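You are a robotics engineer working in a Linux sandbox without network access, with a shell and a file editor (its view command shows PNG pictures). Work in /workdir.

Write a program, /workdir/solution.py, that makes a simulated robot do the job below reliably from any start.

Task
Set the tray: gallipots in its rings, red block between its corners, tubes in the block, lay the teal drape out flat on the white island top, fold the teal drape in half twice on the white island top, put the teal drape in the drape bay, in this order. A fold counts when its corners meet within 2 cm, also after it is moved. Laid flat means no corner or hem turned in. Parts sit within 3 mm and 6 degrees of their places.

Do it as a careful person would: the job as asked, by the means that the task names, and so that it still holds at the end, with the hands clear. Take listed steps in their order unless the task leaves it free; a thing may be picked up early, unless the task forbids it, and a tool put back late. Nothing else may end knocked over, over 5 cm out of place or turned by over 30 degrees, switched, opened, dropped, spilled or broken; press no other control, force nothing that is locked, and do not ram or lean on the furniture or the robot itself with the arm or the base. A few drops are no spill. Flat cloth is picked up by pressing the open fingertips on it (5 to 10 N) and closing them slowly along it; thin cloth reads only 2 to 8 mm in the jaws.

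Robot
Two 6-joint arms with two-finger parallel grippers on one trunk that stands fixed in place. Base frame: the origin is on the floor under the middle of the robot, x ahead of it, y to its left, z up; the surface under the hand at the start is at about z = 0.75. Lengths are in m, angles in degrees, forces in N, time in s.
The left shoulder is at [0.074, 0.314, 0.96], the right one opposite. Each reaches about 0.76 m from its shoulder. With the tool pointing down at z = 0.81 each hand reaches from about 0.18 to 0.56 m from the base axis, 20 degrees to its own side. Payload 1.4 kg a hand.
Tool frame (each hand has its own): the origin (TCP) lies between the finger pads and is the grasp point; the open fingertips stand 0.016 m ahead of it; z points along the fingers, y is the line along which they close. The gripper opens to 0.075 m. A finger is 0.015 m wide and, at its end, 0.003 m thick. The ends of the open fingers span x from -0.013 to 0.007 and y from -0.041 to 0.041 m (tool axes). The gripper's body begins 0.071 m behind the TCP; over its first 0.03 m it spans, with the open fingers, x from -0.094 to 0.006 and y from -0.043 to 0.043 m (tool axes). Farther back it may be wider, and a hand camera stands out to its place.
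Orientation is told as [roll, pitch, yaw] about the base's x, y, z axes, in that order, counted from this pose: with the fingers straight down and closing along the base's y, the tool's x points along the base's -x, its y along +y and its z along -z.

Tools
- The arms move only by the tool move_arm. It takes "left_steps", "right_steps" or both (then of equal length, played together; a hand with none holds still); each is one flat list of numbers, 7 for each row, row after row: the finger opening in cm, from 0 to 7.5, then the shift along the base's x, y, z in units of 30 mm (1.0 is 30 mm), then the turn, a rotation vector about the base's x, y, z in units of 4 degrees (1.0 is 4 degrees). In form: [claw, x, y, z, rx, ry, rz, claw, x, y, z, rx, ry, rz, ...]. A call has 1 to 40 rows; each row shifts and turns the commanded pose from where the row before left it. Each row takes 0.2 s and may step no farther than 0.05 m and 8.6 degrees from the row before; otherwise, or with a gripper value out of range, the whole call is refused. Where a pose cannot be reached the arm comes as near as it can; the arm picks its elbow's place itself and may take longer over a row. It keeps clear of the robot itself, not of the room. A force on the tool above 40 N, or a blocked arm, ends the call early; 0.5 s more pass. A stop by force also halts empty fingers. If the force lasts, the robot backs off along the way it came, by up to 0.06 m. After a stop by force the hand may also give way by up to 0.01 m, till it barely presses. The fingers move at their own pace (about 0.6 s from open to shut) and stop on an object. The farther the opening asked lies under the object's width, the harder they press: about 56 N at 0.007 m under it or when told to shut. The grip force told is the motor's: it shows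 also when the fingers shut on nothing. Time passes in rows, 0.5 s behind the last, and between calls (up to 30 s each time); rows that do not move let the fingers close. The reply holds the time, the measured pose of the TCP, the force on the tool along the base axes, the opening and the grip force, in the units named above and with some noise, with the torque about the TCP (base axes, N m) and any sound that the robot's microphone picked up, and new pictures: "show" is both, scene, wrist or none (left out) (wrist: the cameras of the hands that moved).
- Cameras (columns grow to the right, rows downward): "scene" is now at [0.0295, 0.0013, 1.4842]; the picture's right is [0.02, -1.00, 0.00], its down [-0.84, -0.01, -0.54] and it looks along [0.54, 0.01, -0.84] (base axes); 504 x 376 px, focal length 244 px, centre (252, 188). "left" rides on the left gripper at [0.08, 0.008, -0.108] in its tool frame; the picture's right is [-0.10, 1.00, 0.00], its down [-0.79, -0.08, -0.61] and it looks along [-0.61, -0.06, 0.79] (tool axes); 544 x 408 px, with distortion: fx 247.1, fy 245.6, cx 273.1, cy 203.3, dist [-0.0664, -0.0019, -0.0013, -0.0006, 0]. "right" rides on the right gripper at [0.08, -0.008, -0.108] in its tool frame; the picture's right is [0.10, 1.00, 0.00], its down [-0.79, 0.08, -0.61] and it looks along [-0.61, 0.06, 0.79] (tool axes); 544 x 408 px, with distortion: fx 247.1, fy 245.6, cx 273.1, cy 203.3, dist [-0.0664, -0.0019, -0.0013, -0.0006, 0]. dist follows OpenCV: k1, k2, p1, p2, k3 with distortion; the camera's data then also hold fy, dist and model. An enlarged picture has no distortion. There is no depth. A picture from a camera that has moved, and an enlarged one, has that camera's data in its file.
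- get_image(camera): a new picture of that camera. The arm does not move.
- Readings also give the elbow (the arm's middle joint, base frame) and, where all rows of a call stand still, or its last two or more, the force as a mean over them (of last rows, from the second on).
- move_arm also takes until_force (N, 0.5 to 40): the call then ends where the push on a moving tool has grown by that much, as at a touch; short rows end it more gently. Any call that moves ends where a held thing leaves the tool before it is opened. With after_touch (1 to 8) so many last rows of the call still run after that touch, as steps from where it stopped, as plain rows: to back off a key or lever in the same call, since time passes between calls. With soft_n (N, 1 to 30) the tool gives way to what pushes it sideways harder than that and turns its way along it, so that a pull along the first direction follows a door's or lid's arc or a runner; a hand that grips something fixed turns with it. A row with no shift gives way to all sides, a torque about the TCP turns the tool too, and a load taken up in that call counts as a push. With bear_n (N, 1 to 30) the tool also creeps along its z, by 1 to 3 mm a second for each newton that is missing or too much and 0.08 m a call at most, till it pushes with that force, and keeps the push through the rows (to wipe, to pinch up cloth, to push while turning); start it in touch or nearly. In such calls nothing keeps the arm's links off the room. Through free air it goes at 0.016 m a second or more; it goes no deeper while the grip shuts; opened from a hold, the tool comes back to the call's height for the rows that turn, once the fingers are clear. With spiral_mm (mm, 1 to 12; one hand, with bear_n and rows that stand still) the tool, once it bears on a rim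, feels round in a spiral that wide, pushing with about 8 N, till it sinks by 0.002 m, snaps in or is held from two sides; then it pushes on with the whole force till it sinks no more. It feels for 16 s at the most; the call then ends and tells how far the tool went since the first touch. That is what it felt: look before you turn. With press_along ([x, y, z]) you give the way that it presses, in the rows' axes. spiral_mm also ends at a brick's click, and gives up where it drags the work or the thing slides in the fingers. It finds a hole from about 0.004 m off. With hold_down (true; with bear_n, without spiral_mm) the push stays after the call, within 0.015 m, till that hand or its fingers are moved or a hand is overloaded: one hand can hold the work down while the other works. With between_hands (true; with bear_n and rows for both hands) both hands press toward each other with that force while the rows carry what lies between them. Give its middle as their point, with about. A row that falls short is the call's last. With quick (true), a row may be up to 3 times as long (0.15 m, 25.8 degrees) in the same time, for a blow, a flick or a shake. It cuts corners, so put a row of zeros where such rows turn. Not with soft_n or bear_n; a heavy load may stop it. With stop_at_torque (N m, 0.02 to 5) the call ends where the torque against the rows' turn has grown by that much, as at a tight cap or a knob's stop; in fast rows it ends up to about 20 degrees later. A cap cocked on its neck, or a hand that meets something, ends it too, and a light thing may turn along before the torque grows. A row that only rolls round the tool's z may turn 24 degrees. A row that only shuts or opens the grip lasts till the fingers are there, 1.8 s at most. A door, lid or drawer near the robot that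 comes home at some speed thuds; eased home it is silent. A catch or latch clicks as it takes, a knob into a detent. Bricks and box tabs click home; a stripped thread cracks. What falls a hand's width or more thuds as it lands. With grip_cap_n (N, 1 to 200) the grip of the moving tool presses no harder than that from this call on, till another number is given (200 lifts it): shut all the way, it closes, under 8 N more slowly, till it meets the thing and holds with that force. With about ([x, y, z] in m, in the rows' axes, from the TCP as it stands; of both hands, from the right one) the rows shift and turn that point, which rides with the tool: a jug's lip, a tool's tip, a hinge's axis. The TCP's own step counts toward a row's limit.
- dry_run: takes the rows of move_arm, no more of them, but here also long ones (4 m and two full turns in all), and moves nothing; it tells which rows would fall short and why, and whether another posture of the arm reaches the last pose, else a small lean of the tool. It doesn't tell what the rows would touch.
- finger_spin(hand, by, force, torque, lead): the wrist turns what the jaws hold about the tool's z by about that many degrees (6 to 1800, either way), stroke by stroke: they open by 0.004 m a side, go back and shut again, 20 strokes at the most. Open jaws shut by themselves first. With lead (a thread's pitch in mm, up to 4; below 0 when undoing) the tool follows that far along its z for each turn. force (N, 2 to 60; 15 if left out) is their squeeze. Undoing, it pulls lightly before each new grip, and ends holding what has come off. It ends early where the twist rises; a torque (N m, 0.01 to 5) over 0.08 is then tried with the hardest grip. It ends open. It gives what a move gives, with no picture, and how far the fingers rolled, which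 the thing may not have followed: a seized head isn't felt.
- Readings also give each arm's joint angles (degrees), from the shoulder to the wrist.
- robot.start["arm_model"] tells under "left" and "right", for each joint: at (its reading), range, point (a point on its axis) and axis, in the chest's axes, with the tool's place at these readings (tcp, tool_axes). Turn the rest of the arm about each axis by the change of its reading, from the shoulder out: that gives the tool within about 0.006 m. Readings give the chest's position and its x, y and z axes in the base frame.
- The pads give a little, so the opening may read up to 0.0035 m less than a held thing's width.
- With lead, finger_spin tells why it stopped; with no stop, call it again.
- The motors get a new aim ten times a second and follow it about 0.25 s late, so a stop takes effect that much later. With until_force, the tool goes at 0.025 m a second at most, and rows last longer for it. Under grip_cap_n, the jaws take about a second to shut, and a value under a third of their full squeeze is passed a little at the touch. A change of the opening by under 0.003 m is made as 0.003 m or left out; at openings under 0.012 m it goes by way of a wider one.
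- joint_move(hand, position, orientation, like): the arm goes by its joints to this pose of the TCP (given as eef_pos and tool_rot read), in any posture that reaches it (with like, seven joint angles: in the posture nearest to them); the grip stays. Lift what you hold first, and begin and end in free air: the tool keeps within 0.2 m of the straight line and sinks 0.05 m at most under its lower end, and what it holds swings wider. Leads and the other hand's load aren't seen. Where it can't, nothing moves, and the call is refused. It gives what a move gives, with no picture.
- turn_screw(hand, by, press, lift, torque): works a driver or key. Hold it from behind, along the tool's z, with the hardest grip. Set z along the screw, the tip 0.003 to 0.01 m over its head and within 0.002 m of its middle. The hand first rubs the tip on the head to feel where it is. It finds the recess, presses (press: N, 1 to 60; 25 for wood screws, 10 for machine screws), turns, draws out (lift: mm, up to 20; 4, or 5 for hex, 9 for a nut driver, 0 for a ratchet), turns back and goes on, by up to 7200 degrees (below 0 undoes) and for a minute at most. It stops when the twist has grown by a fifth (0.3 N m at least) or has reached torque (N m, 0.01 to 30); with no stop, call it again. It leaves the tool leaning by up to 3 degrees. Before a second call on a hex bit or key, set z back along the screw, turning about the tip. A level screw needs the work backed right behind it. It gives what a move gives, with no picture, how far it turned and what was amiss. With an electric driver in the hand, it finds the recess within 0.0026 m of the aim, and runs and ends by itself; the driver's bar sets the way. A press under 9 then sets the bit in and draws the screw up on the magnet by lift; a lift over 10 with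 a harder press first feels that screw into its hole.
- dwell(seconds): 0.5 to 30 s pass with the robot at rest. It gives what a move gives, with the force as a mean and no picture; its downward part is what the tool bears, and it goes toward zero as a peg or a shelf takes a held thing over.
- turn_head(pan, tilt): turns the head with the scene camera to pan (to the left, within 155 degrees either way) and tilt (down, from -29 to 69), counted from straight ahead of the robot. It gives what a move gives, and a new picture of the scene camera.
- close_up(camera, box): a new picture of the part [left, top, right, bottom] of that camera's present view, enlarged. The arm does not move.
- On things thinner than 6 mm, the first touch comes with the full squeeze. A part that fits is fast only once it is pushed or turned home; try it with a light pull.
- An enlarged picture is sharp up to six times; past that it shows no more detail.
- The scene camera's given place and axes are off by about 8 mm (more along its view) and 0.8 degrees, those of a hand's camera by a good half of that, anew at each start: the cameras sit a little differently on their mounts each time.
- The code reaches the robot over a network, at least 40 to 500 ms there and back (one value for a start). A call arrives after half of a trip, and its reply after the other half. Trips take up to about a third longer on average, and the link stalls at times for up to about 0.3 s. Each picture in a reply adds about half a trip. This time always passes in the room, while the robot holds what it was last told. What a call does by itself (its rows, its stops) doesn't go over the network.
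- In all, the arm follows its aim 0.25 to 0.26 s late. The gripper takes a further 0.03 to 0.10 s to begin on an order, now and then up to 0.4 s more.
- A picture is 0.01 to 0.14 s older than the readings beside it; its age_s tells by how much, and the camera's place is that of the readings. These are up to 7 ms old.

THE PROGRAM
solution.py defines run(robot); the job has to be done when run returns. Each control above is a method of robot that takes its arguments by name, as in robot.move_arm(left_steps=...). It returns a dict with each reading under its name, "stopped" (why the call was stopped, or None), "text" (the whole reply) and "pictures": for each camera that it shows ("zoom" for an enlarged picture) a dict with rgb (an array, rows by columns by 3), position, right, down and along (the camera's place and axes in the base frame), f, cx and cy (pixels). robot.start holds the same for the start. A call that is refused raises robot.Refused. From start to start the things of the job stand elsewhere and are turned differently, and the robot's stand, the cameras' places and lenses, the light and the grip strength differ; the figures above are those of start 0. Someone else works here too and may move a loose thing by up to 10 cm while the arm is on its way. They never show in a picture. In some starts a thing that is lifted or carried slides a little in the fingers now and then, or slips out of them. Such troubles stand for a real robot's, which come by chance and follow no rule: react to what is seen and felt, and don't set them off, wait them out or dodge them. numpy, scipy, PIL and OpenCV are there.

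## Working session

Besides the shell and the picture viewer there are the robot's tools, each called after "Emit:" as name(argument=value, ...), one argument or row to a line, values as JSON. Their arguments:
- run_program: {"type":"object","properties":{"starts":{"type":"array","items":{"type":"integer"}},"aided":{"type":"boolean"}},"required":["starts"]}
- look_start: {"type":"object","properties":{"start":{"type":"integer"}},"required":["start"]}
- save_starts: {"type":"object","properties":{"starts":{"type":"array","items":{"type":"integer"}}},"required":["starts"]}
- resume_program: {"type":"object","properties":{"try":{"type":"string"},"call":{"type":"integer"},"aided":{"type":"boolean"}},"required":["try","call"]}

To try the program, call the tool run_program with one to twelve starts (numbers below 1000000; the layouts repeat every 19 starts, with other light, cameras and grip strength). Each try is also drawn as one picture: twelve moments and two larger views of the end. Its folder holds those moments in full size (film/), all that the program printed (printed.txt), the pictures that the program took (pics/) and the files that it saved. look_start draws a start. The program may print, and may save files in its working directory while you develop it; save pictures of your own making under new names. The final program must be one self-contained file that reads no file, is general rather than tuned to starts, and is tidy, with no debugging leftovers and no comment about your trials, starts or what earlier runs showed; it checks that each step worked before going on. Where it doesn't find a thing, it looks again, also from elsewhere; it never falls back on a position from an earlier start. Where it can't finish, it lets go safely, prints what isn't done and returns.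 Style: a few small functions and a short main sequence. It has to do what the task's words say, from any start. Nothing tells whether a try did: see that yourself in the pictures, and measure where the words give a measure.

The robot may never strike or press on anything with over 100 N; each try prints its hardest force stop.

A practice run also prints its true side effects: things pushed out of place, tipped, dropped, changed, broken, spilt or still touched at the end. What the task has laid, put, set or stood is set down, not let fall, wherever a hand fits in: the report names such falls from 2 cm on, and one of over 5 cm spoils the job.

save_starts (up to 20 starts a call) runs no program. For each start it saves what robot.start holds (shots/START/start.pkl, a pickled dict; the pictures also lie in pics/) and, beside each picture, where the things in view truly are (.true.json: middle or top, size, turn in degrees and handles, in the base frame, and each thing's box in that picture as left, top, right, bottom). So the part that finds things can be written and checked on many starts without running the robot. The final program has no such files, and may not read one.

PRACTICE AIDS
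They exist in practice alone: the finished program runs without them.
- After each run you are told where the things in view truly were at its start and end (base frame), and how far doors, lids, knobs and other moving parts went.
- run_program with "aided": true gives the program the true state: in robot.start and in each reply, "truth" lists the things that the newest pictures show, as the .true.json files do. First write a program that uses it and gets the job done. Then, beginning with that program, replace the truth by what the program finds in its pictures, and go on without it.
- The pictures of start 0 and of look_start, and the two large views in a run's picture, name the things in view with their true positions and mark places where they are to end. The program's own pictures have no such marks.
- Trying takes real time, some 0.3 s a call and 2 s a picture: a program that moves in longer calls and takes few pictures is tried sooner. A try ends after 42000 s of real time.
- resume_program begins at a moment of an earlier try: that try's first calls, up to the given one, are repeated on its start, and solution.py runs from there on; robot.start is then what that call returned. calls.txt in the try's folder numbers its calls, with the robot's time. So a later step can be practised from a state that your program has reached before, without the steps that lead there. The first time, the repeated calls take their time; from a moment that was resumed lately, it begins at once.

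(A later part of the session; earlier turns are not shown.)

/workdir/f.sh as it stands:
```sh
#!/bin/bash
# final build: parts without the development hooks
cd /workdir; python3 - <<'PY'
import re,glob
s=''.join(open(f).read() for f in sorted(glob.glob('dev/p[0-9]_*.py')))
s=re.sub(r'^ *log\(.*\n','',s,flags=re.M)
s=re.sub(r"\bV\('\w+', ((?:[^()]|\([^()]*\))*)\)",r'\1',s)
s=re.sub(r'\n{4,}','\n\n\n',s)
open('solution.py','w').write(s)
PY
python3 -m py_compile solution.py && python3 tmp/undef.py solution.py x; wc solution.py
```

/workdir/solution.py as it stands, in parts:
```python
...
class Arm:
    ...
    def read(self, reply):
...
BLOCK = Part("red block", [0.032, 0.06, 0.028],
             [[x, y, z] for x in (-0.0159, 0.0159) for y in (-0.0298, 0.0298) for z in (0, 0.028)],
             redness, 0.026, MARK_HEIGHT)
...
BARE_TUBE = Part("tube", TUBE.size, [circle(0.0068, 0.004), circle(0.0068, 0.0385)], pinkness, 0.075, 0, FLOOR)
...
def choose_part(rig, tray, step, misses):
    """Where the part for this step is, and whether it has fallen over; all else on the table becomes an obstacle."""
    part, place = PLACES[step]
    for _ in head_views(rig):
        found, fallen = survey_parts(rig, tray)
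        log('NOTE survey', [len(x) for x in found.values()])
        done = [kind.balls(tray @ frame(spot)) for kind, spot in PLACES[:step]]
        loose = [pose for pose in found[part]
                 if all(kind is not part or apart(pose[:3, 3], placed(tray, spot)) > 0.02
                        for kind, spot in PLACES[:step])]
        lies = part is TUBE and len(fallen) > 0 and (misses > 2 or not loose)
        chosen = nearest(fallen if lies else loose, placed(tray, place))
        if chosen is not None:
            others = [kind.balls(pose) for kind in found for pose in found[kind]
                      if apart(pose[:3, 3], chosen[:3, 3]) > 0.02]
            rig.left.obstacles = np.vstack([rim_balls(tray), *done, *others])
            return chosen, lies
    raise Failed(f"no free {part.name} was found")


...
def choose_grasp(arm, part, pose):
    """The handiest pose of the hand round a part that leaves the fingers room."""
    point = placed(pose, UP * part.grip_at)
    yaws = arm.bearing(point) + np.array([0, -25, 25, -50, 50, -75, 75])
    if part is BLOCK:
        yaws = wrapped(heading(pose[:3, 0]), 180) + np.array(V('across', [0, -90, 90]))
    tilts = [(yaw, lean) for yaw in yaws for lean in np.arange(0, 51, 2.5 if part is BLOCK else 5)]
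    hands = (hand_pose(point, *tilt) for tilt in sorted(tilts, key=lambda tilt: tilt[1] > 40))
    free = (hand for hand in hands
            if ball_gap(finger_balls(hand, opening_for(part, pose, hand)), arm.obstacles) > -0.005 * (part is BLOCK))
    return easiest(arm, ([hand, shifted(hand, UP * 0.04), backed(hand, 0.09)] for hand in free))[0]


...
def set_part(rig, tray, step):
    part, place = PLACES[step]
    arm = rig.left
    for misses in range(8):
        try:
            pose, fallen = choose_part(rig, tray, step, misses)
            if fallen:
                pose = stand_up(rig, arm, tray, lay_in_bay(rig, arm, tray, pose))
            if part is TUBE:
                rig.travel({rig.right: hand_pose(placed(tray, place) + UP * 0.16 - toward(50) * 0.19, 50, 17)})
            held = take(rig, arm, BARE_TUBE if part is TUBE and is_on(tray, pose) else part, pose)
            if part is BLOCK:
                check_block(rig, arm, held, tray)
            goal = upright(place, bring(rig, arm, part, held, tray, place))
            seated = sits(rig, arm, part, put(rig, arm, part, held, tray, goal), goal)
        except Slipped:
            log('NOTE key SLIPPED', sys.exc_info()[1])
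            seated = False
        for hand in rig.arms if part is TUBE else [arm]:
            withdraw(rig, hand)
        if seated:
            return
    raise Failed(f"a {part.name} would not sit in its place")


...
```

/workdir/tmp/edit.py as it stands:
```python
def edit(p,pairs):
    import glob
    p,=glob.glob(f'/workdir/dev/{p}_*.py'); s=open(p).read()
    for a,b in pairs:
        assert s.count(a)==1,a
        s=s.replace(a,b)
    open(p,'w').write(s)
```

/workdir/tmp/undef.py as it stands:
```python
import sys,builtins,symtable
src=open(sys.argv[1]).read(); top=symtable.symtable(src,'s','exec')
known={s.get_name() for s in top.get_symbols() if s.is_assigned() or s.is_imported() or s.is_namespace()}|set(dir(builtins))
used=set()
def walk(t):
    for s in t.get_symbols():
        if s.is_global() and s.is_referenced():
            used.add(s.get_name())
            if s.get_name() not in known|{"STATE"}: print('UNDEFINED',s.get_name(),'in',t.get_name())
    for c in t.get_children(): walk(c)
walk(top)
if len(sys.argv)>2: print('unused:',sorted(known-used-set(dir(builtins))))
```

```bash
cd /workdir && python3 - <<'E'
exec(open('tmp/edit.py').read())
edit('p3',[("(misses > 2 or not loose)","(misses % 4 > 2 or not loose)"),
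("    tilts = [(yaw, lean) for yaw in yaws for lean in np.arange(0, 51, 2.5 if part is BLOCK else 5)]\n",
"    leans = np.arange(15 if part is BARE_TUBE else 0, 51, 2.5 if part is BLOCK else 5)\n    tilts = [(yaw, lean) for yaw in yaws for lean in leans]\n"),
("    for misses in range(8):","    for misses in range(9):"),
])
E
./f.sh && cp solution.py tmp/final_g.py && cat dev/p5_drape.py
```

```text
unused: ['run']
  2062  12794 101962 solution.py


# ---------------------------------------------------------------- holding the drape by a hem

EMPTY = 0.0008                 # shut jaws that read less hold no cloth
TWO_LAYERS = (0.00205, 0.0036)  # what they read on two flat layers
BITE, BESIDE = 0.0365, 0.008   # a hem is taken with one finger so far inside it and one so far beside it
LEANS, ROLLS = np.arange(-36, 73, 6), np.arange(-42, 91, 6)
LOW_TILTS = [(lean, roll) for lean in range(0, 49, 6) for roll in (54, 48, 42)]


class Hold:
    """A hand's place on a hem, so far along it from a corner; `inward` points across the hem into the cloth."""

    def __init__(self, arm, corner, along, reach, inward, yaw=-90, lean=0):
        self.arm, self.corner, self.along, self.reach, self.inward = arm, corner, along, reach, inward
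        self.yaw, self.lean, self.roll = yaw, lean, 0
        self.hem = self.start = corner    # the place as sighted, and where the fingers shut
        self.taken = 0                    # how far inside the hem they hold

    @property
    def tip(self):
        return placed(self.arm.pose, [0, 0, FINGER_END])

    def pose(self, tip, lean, roll):
        """The tool's pose, leaning along the hem and rolled inwards about it, with the fingertips there."""
        unrolled = hand_pose(tip, heading(self.inward) + self.yaw, lean)
        axes = turn(np.cross(self.inward, UP) * np.radians(roll)) @ unrolled[:3, :3]
        return frame(tip - axes @ [0, 0, FINGER_END], axes)

    def place(self, corner):
        """Where the fingertips belong when the corner lies there."""
        return level(corner + (self.along + self.inward) * self.reach, TOP)

    def sight(self, view, doubt):
        """Finds the corner, and the hand's place on the hem, in a picture; tells whether both show."""
        points = teal_outline(view)
        corner = sight_corner(points, self.corner, self.along, self.inward, doubt) if self.reach else self.corner
        hem = None if corner is None else sight_hem(points, corner + self.along * self.reach, self.inward)
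        if hem is not None:
            self.corner, self.hem = corner, level(hem, TOP)
        return hem is not None

    def ease(self, tips, roll, other, rolls=ROLLS, force=0):
        """The lean and roll nearest to the wanted ones that reach these places at ease beside the other arm."""
        best = (np.inf, None)
        for cost, *tilt in sorted((1.5 * abs(a - self.lean) + abs(b - roll), a, b) for a in LEANS for b in rolls):
            if cost >= best[0]:
                break
            for tip in tips:
                cost += self.arm.strain(self.pose(tip, *tilt), other, force) / len(tips) if cost < best[0] else 0
            best = min(best, (cost, tilt), key=lambda option: option[0])
        if best[1] is None:
            raise Failed(f"the drape is out of the {self.arm.side} arm's reach")
        return best[1]


def look_at_hem(rig, hold, tilt):
    """Brings the hand over its place on the hem, and returns a picture that shows the corner."""
    arm = hold.arm
    for back, doubt in ((0.07, 0.04), (0.15, 0.12), (0.07, 0.04), (0.11, 0.04), (0.15, 0.04)):
        tip = level(hold.corner + hold.along * hold.reach + hold.inward * 0.01, TOP)
        away = unit(UP * 0.4 - hold.pose(tip, *hold.ease([tip], tilt, NO_BALLS))[:3, 2])
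        over = tip + away * back
        rig.travel({arm: hold.pose(over, *hold.ease([tip + UP * 0.01, over], tilt, rig.hull_beside(arm)))})
        view = rig.look(arm)
        if hold.sight(view, doubt) and doubt < 0.05:
            return view
    raise Slipped("the drape's hem was not where it had been seen")


def scoop(rig, hold):
    """Presses one fingertip on the cloth, and sweeps the hem up against it with the other."""
    arm, force = hold.arm, 10
    for bite in BITE + np.array([0, 0.003, 0.006, 0.009]):
        arm.opening = opening = bite + BESIDE
        widths = np.r_[np.arange(opening, 0.0115, -0.005), 0]
        tilts = np.degrees(0.0006 / np.maximum(widths, 0.02))
        view, aim = look_at_hem(rig, hold, tilts[0]), bite + 0.0015
        for excess in np.arange(0.002, 0.009, 0.001):
            tip = hold.hem + hold.inward * (aim - opening / 2)
            lean, _ = hold.ease([tip, tip + hold.inward * opening / 2], tilts[0], rig.hull_beside(arm), tilts[:1], force)
            lower = rig.press(arm, hold.pose(tip, lean, tilts[0]), force)
            view.refresh()
            hold.sight(view, 0.04)
            off = (hold.tip - hold.hem) @ hold.inward + opening / 2 - bite
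            log('NOTE press', arm.side, round(lower, 4), 'lean', lean, 'off', round(off, 4), 'J3', round(np.degrees(arm.angles[2])))
            if abs(lower) < 0.004 and -0.0015 < off < excess:
                break
            aim -= np.clip(off / 2, -0.002, 0.002) * (abs(lower) < 0.004)
        inner = level(hold.tip + hold.inward * opening / 2, TOP)
        poses = [hold.pose(inner - hold.inward * max(width, 0.003) / 2, lean, tilt) for width, tilt in zip(widths, tilts)]
        if rig.play({arm: arm.aims(poses[1:], -force * UP)}, {arm: widths[1:]}):
            rig.grip([arm], 0)
        poses = [shifted(pose, UP * 0.012) for pose in poses]
        rig.move({arm: poses[-1:]}, speed=0.05, learn=False)
        hold.taken = (inner - hold.hem) @ hold.inward
        log('NOTE scoop', arm.side, arm.width, 'taken', round(hold.taken, 4), 'reach', round((inner - hold.corner) @ hold.along, 4))
        if arm.width > EMPTY:
            hold.reach, hold.start, hold.lean = (inner - hold.corner) @ hold.along, inner, lean
            return
        rig.play({arm: arm.aims(poses[::-1], np.zeros(3))}, {arm: widths[::-1]})
        rig.move({arm: [shifted(poses[0], UP * 0.04)]})
    raise Failed("the drape's hem could not be picked up")


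def gather(rig, hold, slant):
    """Sets a fingertip on the table on either side of a corner, and shuts them on all its layers."""
    arm, force = hold.arm, 9
    for hold.reach in hold.reach + np.array([0, 0.003, 0.006]):
        arm.opening, hold.lean = min(OPEN, 3 * hold.reach + 0.028), 6
        view, hold.lean = look_at_hem(rig, hold, 0), slant
        for _ in range(4):
            lean, _ = hold.ease([hold.place(hold.corner)], 0, rig.hull_beside(arm), [0], force)
            lower = rig.press(arm, hold.pose(hold.place(hold.corner), lean, 0), force)
            view.refresh()
            hold.sight(view, 0.04)
            if max(abs(lower), apart(hold.tip, hold.place(hold.corner))) < 0.004:
                break
        pose, hold.start = hold.pose(level(hold.tip, TOP), lean, 0), level(hold.tip, TOP)
        widths = np.r_[np.arange(arm.opening - 0.008, 0.0115, -0.008), 0]
        if rig.play({arm: arm.aims([pose] * len(widths), -force * UP)}, {arm: widths}):
            rig.grip([arm], 0)
        log('NOTE key gather', arm.side[0], arm.width, 'lean', lean, ((hold.tip - hold.corner) @ np.c_[hold.inward, hold.along] * 1000).round())
        taken = (hold.tip - hold.corner) @ (hold.inward + hold.along) / 2
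        rig.move({arm: [shifted(pose, UP * 0.012)]}, speed=0.05, learn=False)
        if arm.width > EMPTY:
            hold.reach, hold.taken, hold.lean = taken, taken, lean
            return
        rig.grip([arm], OPEN)
        rig.move({arm: [shifted(pose, UP * 0.05)]})
    raise Failed("the drape's corner could not be picked up")


def lower_finger(hold, tilt, along, inward, up, opening=OPEN):
    """The pose of the rolled hand that has its lower fingertip so far along, inwards and up from the corner."""
    across = hold.inward * np.cos(np.radians(tilt[1])) + UP * np.sin(np.radians(tilt[1]))
    tip = level(hold.corner, TOP + up) + hold.along * along + hold.inward * inward
    return hold.pose(tip + across * (opening / 2 + 0.003), *tilt)


def easiest_tilt(rig, hold, steps):
    """The least strain with which the lower finger takes these steps, and the lean and roll for it."""
    other = rig.hull_beside(hold.arm) - [0, 0, 0, 0.008]
    return min((max(hold.arm.strain(lower_finger(hold, tilt, *step), other) for step in steps)
                + 0.1 * abs(tilt[0] - 24) - tilt[1], tilt) for tilt in LOW_TILTS)


def face_corner(rig, hold, last_step):
    """Sets the lower finger on the top in front of the corner, and finds the corner from there."""
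    arm, points, beside = hold.arm, survey_drape(rig), (0.01, -0.028)
    arm.opening, hold.corner = OPEN, points[(points @ (hold.along + hold.inward)).argmin()]
    _, tilt = easiest_tilt(rig, hold, [(*beside, 0), last_step])
    log('PEEK', _N[0]); log('NOTE trace', arm.side[0], tilt, mm(hold.corner[:2]))
    rig.travel({arm: lower_finger(hold, tilt, *beside, 0.05)})
    rig.feel_top(arm, lower_finger(hold, tilt, *beside, 0), 4)
    seen = sight_corner(teal_outline(rig.look(arm)), hold.corner, hold.along, hold.inward, 0.05)
    hold.corner = hold.corner if seen is None else seen


def slip_under(rig, hold, holder, depth, space):
    """Slides the lower finger under the hem beside the hand that holds it up; tells whether cloth covers it now."""
    arm, (far, aside) = hold.arm, (holder.tip - hold.corner) @ np.c_[hold.along, hold.inward]
    stroke, ways = np.array([(0, -0.042, 0.022), (0, -0.016, 0.018), (0, -0.011, 0.002), (-0.055, depth - 0.012, 0)]), []
    for along in far - space - np.array([0, 0.006, 0.015, 0.025, 0.035]):
        hem = (aside - holder.taken) * along / far
        steps, entry = stroke + (along, hem, 0), hold.corner + hold.along * along + hold.inward * hem
        strain, tilt = easiest_tilt(rig, hold, steps)
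        ways.append((strain - 2000 * along, tilt, steps, level(entry, TOP + 0.008)))
    _, tilt, steps, guess = min(ways, key=lambda way: way[0])
    hold.lean, hold.roll = tilt
    log('NOTE trace in', mm([far, aside, far - steps[0][0]]), tilt)
    if rig.move({arm: [shifted(arm.pose, UP * 0.015), lower_finger(hold, tilt, *steps[0])]}, 0.08):
        return False
    hem = sight_hem(teal_outline(rig.look(arm), guess[2]), guess, hold.inward, 0.04)
    log('PEEKB', _N[0]); log('NOTE key hem', None if hem is None else mm((hem - guess) @ hold.inward))
    poses = [shifted(lower_finger(hold, tilt, *step), 0 if hem is None else hem - guess) for step in steps]
    if rig.move({arm: poses[1:3]}, 0.06):
        return False
    log(TRUTH and log('PEEKS', rig.look(holder.arm).n) or None); log(TRUTH and log('PEEKD', rig.look(arm).n) or None)
    if rig.move({arm: poses[2:]}, 0.05, -0.6 * UP):
        return False
    view = rig.look(arm)
    log('PEEKE', _N[0])
    finger = [[(0, np.copysign(y, -arm.pose[2, 1]), 0.008) for y in np.linspace(0.035, 0.045, 11)]]
    return view.sample(teal_mask(view).astype(np.float32), placed(arm.pose, finger)).min() > 0.5


def raised(hold, height):
    """Where a hand holds its corner up so that the hem runs taut to the other corner."""
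    return hold.start + (hold.inward + hold.along / 3) * height ** 2 / 0.2 + UP * height


def run_to_corner(rig, hold, holder, steps):
    """Runs the lower finger along under the hem, slackens it and shuts the jaws; tells whether they hold two layers."""
    arm, (_, tilt) = hold.arm, easiest_tilt(rig, hold, [steps[0], steps[-1]])
    halfway = lower_finger(hold, np.mean([tilt, (hold.lean, hold.roll)], 0), 0.06, steps[0][1] + 0.006, 0.001)
    poses, (hold.lean, hold.roll) = [lower_finger(hold, tilt, *step) for step in steps], tilt
    if rig.move({arm: [halfway, poses[0]]}, speed=0.05, push=-1.5 * UP):
        return False
    log(TRUTH and log('PEEKC', rig.look(arm).n) or None)
    carry(rig, {holder: [holder.tip + holder.along * V('give', 0.01) - UP * V('sink', 0.008)]}, speed=0.05)
    if rig.play({arm: arm.aims(poses, np.zeros(3))}, {arm: [step[3] for step in steps]}):
        rig.grip([arm], 0)
    log('NOTE key traced', arm.side[0], arm.width); peek(rig, arm); pairs(rig, 't')
    return TWO_LAYERS[0] < arm.width < TWO_LAYERS[1]


def take_corner(rig, hold, holder, lift, space):
    """Takes a corner by its faces; the other hand holds the hem up so high, and so far from where the finger enters."""
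    for height, depth in ((lift, 0.028), (lift + 0.004, 0.032)):
        steps = [(0.02, depth, 0.007 * (1 - width / OPEN), width) for width in (*np.arange(OPEN, 0.012, -0.01), 0)]
        carry(rig, {holder: [raised(holder, height)]}, speed=0.08)
        face_corner(rig, hold, steps[-1])
        if slip_under(rig, hold, holder, depth, space) and run_to_corner(rig, hold, holder, steps):
            hold.reach, hold.taken, hold.start = 0.023, 0.014, level(hold.tip, TOP)
            return
        log('NOTE key missed')
        hold.arm.opening = max(hold.arm.opening, 0.02)
        way_out = np.array([[0, 0.005], [0.045, 0.01], [0.045, 0.07]]) @ [-hold.inward, UP]
        carry(rig, {hold: hold.tip + way_out}, speed=0.06)
        rest(rig, [hold.arm])
    raise Slipped("the drape's corner could not be taken between the fingers")


def carry(rig, ways, tilts=None, speed=0.12, push=(0, 0, 0)):
    """Takes the fingertips of each hold through its points, all in step; tilts holds yaw, lean and roll for each."""
    last, paths = {hold: hold.tip for hold in ways}, {hold.arm: [] for hold in ways}
    hulls = {arm: arm.hull(arm.angles + arm.offsets) for arm in rig.arms}
    for index, ends in enumerate(zip(*ways.values())):
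        count = int(max(np.linalg.norm(end - last[hold]) for hold, end in zip(ways, ends)) / (0.6 * speed)) + 1
        for hold, tilt in zip(ways, np.broadcast_to(tilts[index], (2, 3)) if tilts else []):
            hold.yaw, hold.lean, hold.roll = tilt
        for tips in np.linspace(list(last.values()), ends, count + 1)[1:]:
            for hold, tip in zip(ways, tips):
                arm, other = hold.arm, hulls[rig.other(hold.arm)]
                pose = hold.pose(tip, *hold.ease([tip], hold.roll, other))
                paths[arm].append(pose)
                hulls[arm] = arm.hull(arm.solve(pose)[0] + arm.offsets)
        last = dict(zip(ways, ends))
    if rig.move(paths, speed=speed, push=push) or any(hold.arm.opening == 0 and hold.arm.width < EMPTY for hold in ways):
        raise Slipped("the drape slipped out of the fingers")


def settle_tips(rig, ends):
    for _ in range(2):
        off = {hold: [end] for hold, end in ends.items() if np.linalg.norm(end - hold.tip) > 0.0015}
        if off:
            carry(rig, off)


def let_go(rig, ends, opening=0.06, stroke=()):
    """Opens the fingers at these places just over the top, so that the hem unrolls, and withdraws by way of a stroke."""
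    settle_tips(rig, ends)
    log(note_release(rig, ends))
    rig.grip([hold.arm for hold in ends], opening, round(opening / 0.02))
    way = np.array([*stroke, (0.03, 0.09)] if stroke else [(0, 0.06), (0, 0.11)])
    leave(rig, {hold: level(hold.tip, TOP) + way @ [hold.inward, UP] for hold in ends}, 0.06 if stroke else 0.12)


def leave(rig, ways, speed):
    """Takes empty hands to rest through these places, or straight up from where they are held up."""
    try:
        carry(rig, ways, speed=speed)
< truncated lines 267-367 >
        points = survey_drape(rig)
        log('PEEK', _N[0]); corners(); log('NOTE key blunt', np.array(blunt_corners(points)).astype(int))
        if has_size(points, FLAT, 0.013) and not any(blunt_corners(points)):
            return
    raise Failed("the drape would not lie flat")


def far_corner(view, hold, guess, doubts):
    """The corner that lies across the cloth from this hold, as near to the guess as it shows; or None."""
    points = teal_outline(view)
    sightings = [sight_corner(points, guess, hold.along, -hold.inward, doubt) for doubt in doubts]
    return next((corner for corner in sightings if corner is not None), None)


def near_holds(rig, reach, yaw=-90):
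    left, right, far_right, far_left = four_corners(survey_drape(rig))
    way = unit(far_left + far_right - left - right)
    across = np.cross(way, UP)
    return [Hold(*place, reach, way, yaw) for place in zip(rig.arms, (left, right), (across, -across))]


class Fold:
    """Two held corners on their way to the free ones; leads tell how far aside and short of these to let go."""

    def __init__(self, rig, holds, length, leads):
        self.rig, self.holds, self.leads, self.way = rig, holds, leads, holds[0].inward
        self.length, self.taken = length, np.mean([hold.taken for hold in holds])
        self.half = length / 2 - 0.018 - self.taken
        self.free, self.unseen, self.bias = {}, set(holds), np.zeros(3)

    def feel(self, tilts):
        """Touches the top with each hand, tilted as it is to land, to learn how high it then really is."""
        path = np.array([[0, 0.035], [-0.005, 0.04], [-0.01, 0.04]]) @ [self.way, UP]
        carry(self.rig, {hold: hold.start + hold.along * 0.003 + path for hold in self.holds}, tilts)
        for hold in self.holds:
            pose = hold.arm.pose
            log(None); before = hold.arm.offsets
            self.rig.feel_top(hold.arm, shifted(pose, UP * (TOP + 0.006 - hold.tip[2]) - self.way * 0.01), 4)
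            self.rig.move({hold.arm: [pose]}, speed=0.08, learn=False)
            log('NOTE key felt', hold.arm.side[0], mm(hold.arm.point[2] - hold.arm.true_tool(hold.arm.angles, hold.arm.told, before)[2, 3]))

    def draw_up(self, far, tilts):
        """Lifts the held corners till the free ones are drawn to this distance from the robot."""
        near = np.mean([hold.corner[0] for hold in self.holds])
        ahead, high = 0.25 - near - self.taken, self.length + 0.325 - self.taken - far
        rise = np.array([[0, 0.06], [ahead, self.half], [ahead, high], [ahead + 0.03, self.half]]) @ [self.way, UP]
        carry(self.rig, {hold: hold.start + hold.along * 0.003 + rise for hold in self.holds}, tilts)
        self.free = {hold: hold.corner + self.way * (far - near) for hold in self.holds}
        self.look()

    def sight(self, hold, view, doubts=(0.06, 0.1)):
        """Looks for the corner on which this hold is to land; one that has not been seen yet is taken to move with it."""
        corner = far_corner(view, hold, self.free[hold], doubts)
        log(note_free(hold, corner, self.free))
        if corner is not None and view.pose[2, 3] > TOP + 0.085:
            self.unseen, shift = self.unseen - {hold}, corner - self.free[hold]
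            for other in self.unseen | {hold}:
                self.free[other] = self.free[other] + shift

    def ends(self, height):
        return {hold: level(self.free[hold] + self.bias, TOP + height)
                + hold.along * (hold.reach + aside) - self.way * (hold.taken + short)
                for hold, (aside, short) in zip(self.holds, self.leads)}

    def close_in(self, stages, tilts=None):
        """Takes the hands through places so far short of their ends and so high."""
        path = np.array(stages) @ [-self.way, UP]
        carry(self.rig, {hold: end + path for hold, end in self.ends(0).items()}, tilts, 0.09)

    def look(self):
        for hold in self.holds[::-1]:
            self.sight(hold, self.rig.look(hold.arm))

    def lay_over(self, *stages):
        for stage in stages:
            self.close_in([self.half * np.array(stage)])
            self.look()

    def landing_line(self):
        """Where, along the hem, the head sees that the right hand belongs for the side edges to meet; or None."""
        right, free = self.holds[1], self.free[self.holds[1]]
        view = self.rig.zoom(np.vstack([around(right.tip, 0.04), around(free, 0.05)]))
        log('PEEKG', _N[0])
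        held, loose = teal_outline(view, right.tip[2]) - right.tip, teal_outline(view)
        loose = loose[(held @ self.way > 0.03) & (apart(loose, free) < 0.06)]
        edge = loose[apart(loose[:, None], loose + self.way * 0.012).min(1, initial=1) < 0.003]
        held = held[(np.abs(held @ self.way - 0.006) < 0.018) & (np.abs(held @ right.along) < 0.045)]
        if min(len(edge), len(held)) < 3:
            return None
        overhang = -held[(held @ right.along).argmin()] @ (right.along + 0.6 * self.way)
        log('NOTE mark', mm(np.median(edge, axis=0)[:2]), 'overhang', mm(overhang))
        return np.median(edge @ right.along) + overhang

    def descend(self, tilts):
        """Lays the held corners over till they are just above the free ones; the head has a share in the aim."""
        right, lines = self.holds[1], []
        for short, high in ((0.68, 0.8), (0.54, 0.68), (0.35, 0.5)):
            self.lay_over((short, high))
            line = self.landing_line() if high > 0.6 else None
            lines += [] if line is None else [line]
            if lines:
                aside = np.mean(lines) - (self.ends(0)[right] - self.bias) @ right.along
                self.bias += right.along * (0.4 * aside - self.bias @ right.along)
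        self.close_in([(0.022, 0.035), (0.006, 0.02)], tilts)
        self.close_in([(0, 0.018)])

    def shortfall(self):
        """How far the right hand, close above the free corner, still has to go ahead, as its camera sees from aside."""
        right = self.holds[1]
        view = self.rig.look(right.arm)
        eye, rays = view.origin - right.tip, teal_outline(view) - view.origin
        points = eye - rays * ((eye @ right.along + 0.02) / np.maximum(rays @ right.along, 1e-6))[:, None]
        ahead = points[points[:, 2] < 0.002] @ self.way
        return ahead.max() - 0.0285 if len(ahead) else np.inf

    def home_in(self, tilts):
        """Lands the held corners by sight, anew from above if the cloth slides away."""
        self.descend(tilts[1:])
        for play in (0.0055, 0.006, 0.007, 0.009):
            short = self.shortfall()
            log('NOTE key home', mm(short), 'bias', mm(self.bias[:2]), 'off', mm(self.holds[1].tip - self.ends(0.018)[self.holds[1]]))
            if abs(short) < play:
                return
            self.close_in([(0.022, 0.035), (0.05, 0.075)], tilts[1::-1])
            self.bias += self.way * np.clip(0.7 * short, -0.012, 0.012) * np.isfinite(short)
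            self.descend(tilts[1:])


def check_size(rig, sides, play, fault):
    if not has_size(survey_drape(rig), sides, play):
        raise Failed(fault)


def flip_hem(rig, spot, way, clear):
    """Pins the cloth with one fingertip, and opens the other one along it to push a turned hem over."""
    arm, force, widths = rig.left if spot[1] > -0.08 else rig.right, 7, np.linspace(0.015, OPEN, 13)
    hold, tilts = Hold(arm, spot, np.cross(way, UP), 0, way), np.degrees(clear / widths)
    lean, _ = hold.ease([spot, spot + way * 0.06], tilts[-1], rig.hull_beside(arm), tilts[-1:], force)
    poses = [hold.pose(level(spot, CLOTH) + way * width / 2, lean, tilt) for width, tilt in zip(widths, tilts)]
    arm.opening = widths[0]
    rig.travel({arm: shifted(poses[0], UP * 0.04)})
    rig.feel_top(arm, poses[0], force)
    rig.play({arm: arm.aims(poses[1:], -force * UP)}, {arm: widths[1:]})
    log(TRUTH and log('PEEKL', rig.look(arm).n) or None)
    way_out = np.array([[0, 0.007], [0.02, 0.009], [0.02, 0.05]]) @ [way, UP]
    leave(rig, {hold: level(hold.tip, CLOTH) + way_out}, 0.05)


def unroll_hem(rig, margin, contrast):
    """Turns the hem of the folded drape's top layer out, wherever it has stayed turned back."""
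    for share, clear in ((30, 0.0025), (85, 0.001), (50, 0.0003), (15, 0), (70, -0.0005), (30, -0.001), (None, None)):
        view, points = picture_drape(rig)
        corners = four_corners(points)
        lip, way = turned_hem(view, corners, margin, contrast), unit([-1, -1, 1, 1] @ corners)
        if not len(lip):
            return
        log('NOTE key lip', len(lip)); log('PEEK', _N[0]); pairs(None, 'key')
        if share:
            asides, backs = ((lip - corners[3]) @ np.c_[np.cross(way, UP), -way]).T
            aside = np.percentile(asides, share, method="nearest")
            back = np.percentile(backs[np.abs(asides - aside) < 0.02], 85) + 0.028
            spot = corners[3] + np.cross(way, UP) * np.clip(aside, 0.025, apart(*corners[2:]) - 0.025) - way * back
            flip_hem(rig, spot, toward(max(0, heading(way))), clear)
    raise Failed("the drape's hem stays turned back")


def fold_once(rig, tray):
    holds = near_holds(rig, 0.015)
    for hold in holds[::-1]:
        scoop(rig, hold)
    fold = Fold(rig, holds, DRAPE[0], V('leads1', [(0.001, 0.013), (0.008, -0.001)]))
    fold.draw_up(max(0.46, tray[0, 3] + 0.145), [(-90, 0, 0)] * 4)
    fold.lay_over((0.5, 0.7), (0.27, 0.5))
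    fold.close_in([(0.02, 0.047), (0, 0.027)], [[(-90, 30, roll), (-90, 0, roll)] for roll in (-18, -30)])
    let_go(rig, fold.ends(0.027))
    unroll_hem(rig, margin=0.014, contrast=0.1)
    check_size(rig, DRAPE / [2, 1], 0.025, "the corners of the first fold do not meet")


def left_bound(tray):
    """How far to the left the folded drape may swing, well clear of the tray and within both hands' reach."""
    return placed(tray, TRAY_RIM)[:, 1].min() / 3 - 0.035


def turn_strip(rig, tray):
    """Turns the folded drape to the right by a quarter, sliding it under the fingertips of both hands."""
    corners = four_corners(survey_drape(rig))
    turned = heading(max([[1, -1, -1, 1], [-1, -1, 1, 1]] @ corners, key=np.linalg.norm)) - 90
    knots = np.add(V('knots', [[0.42, -0.235, -30], [0.445, -0.215, -60], [0.455, -0.165, -94]]), [0, left_bound(tray), 0])
    knots = np.vstack([[*corners.mean(0)[:2], turned], knots[[*(knots[:2, 2] < turned), True]]])
    path = np.vstack([knots[0], *(np.linspace(a, b, 4)[1:] for a, b in zip(knots, knots[1:]))])
    lefts, rights = np.swapaxes([placed(upright(level(place, CLOTH), place[2]), V('spots', [[-0.075, 0.075, 0], [0.01, -0.128, 0]]))
                                 for place in path], 0, 1)
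    left = touch_cloth(rig, rig.left, lefts[0], 4, 0.004, V('left_yaw', -18), roll=V('left_roll', 24))
    right = touch_cloth(rig, rig.right, rights[0], 4, 0.004, V('turn_yaw', 75), lean=12)
    tilts = [[(left.yaw + angle * V('follow', 1.25), 0, V('left_roll', 24)), (right.yaw + angle, 12, 0)] for angle in path[1:, 2] - path[0, 2]]
    carry(rig, {left: lefts[1:], right: rights[1:]}, tilts, V('turn_speed', 0.08), -4 * UP)
    lift_fingers(rig, [left, right])
    rest(rig, rig.arms)


def make_room(rig, tray):
    """Slides the turned strip away, so that both hands fit in at its near end."""
    corners = four_corners(survey_drape(rig))
    shift = [min(0.43, tray[0, 3] + 0.11) - corners[:2, 0].min(), left_bound(tray) - 0.085 - corners[0, 1], 0]
    slide_cloth(rig, rig.right, corners.mean(0) - [0, 0.016, 0], shift)
    rest(rig, [rig.right])
    draw_out(rig, rig.right, four_corners(survey_drape(rig))[:3], STRIP[1], [0.06, 0.045], 0.05)
    check_size(rig, STRIP, 0.04, "the first fold came apart as the drape was turned")


def take_end(rig):
    """Takes both corners at the near end of the strip by their faces: each hand holds the end up for the other."""
    holds = left, right = near_holds(rig, 0.012, -45)
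    corners, right.yaw = [hold.corner for hold in holds], 90
    gather(rig, left, V('slant', 30))
    carry(rig, {left: [raised(left, height) for height in (0.02, 0.035, 0.046)]},
          [(-55, 42, 0), (-72, 48, 0), (-90, 60, -12)], 0.1)
    take_corner(rig, right, left, V('lift', 0.045), V('space', 0.026))
    carry(rig, {left: [raised(left, 0.035), raised(left, 0.012) - left.inward * 0.012],
                right: [raised(right, 0.025), raised(right, 0.04)]},
          [[(-70, 36, 0), (90, 36, 30)], [(-45, 30, 0), (90, 54, 0)]], 0.08)
    let_go(rig, {left: left.tip}, 0.05)
    log(pairs(rig, 'g'))
    left.yaw = -90
    take_corner(rig, left, right, 0.044, 0.042)
    left.reach = max(0.036, apart(*corners) - right.reach - apart(left.tip, right.tip) - 0.022)
    log('NOTE key reach', mm([left.reach, apart(*corners), apart(left.tip, right.tip)]))
    for hold in holds:
        hold.corner = np.mean(corners, 0) - hold.along * STRIP[1] / 2
        hold.start = level(hold.corner + hold.along * hold.reach + hold.inward * right.reach, TOP)
    return holds


def fold_again(rig, tray):
    make_room(rig, tray)
    tilts = [[(-90, 24, roll), (90, 42, roll)] for roll in (24, 0, -24, -36)]
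    fold = Fold(rig, take_end(rig), DRAPE[1], V('leads2', [(-0.001, 0.043), (0.004, 0.011)]))
    fold.feel(tilts[:3])
    fold.draw_up(0.46, tilts[1:2] * 4)
    log(None); BOX[0] = fold.free[fold.holds[1]] + [[0.07, 0.25, 0], [-0.19, -0.08, 0]]
    fold.home_in(tilts[1:])
    let_go(rig, fold.ends(0.018), 0.04, [(0.02, 0.022), (0.035, 0.037)])
    log('PEEKZ', rig.zoom(BOX.pop()).n); BOX.append(None)
    unroll_hem(rig, margin=0.085, contrast=0.19)
    points = survey_drape(rig)
    if is_notched(points) or not has_size(points, DRAPE[::-1] / 2, 0.032):
        raise Failed("the corners of the second fold do not meet")


def stow(rig, tray):
    """Slides the packet beside the bay, and draws it over the rim by the corner where its creases meet."""
    corners = four_corners(survey_drape(rig))
    log(pairs(None, 'key p', FOUR))
    slide_cloth(rig, rig.right, corners.mean(0), level(placed(tray, BAY + [-0.01, -0.2, 0]), CLOTH) - corners[0])
    rest(rig, [rig.right])
    hold = near_holds(rig, V('stow_reach', 0.014), -45)[0]
    log(pairs(None, 'key s', FOUR))
    gather(rig, hold, 42)
    log(pairs(rig, 'key h', FOUR))
    hold.inward = tray[:3, 0]
    path = placed(tray, BAY + [[0.035, -0.19, 0.04], [0.07, -0.125, 0.05], [0.045, -0.02, 0.04], [0.005, 0.058, 0.03],
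                               [-0.073, V('bay_y', 0.094), 0.014]])
    carry(rig, {hold: path}, [(yaw, 24, 0) for yaw in (-58, -78, -74, -65, -54)], 0.08)
    log(pairs(rig, 'key c', FOUR))
    let_go(rig, {hold: path[-1]})
    points = placed(np.linalg.inv(tray), survey_drape(rig)) - BAY
    log('NOTE key bay', mm(points.min(0)[:2]), mm(points.max(0)[:2])); pairs(None, 'key b', FOUR)
    if np.abs(points[:, :2]).max() > BAY_HALF + 0.025:
        raise Failed("the drape does not lie within its bay")
    if is_notched(points):
        raise Failed("the drape's corners came apart as it was moved")
```

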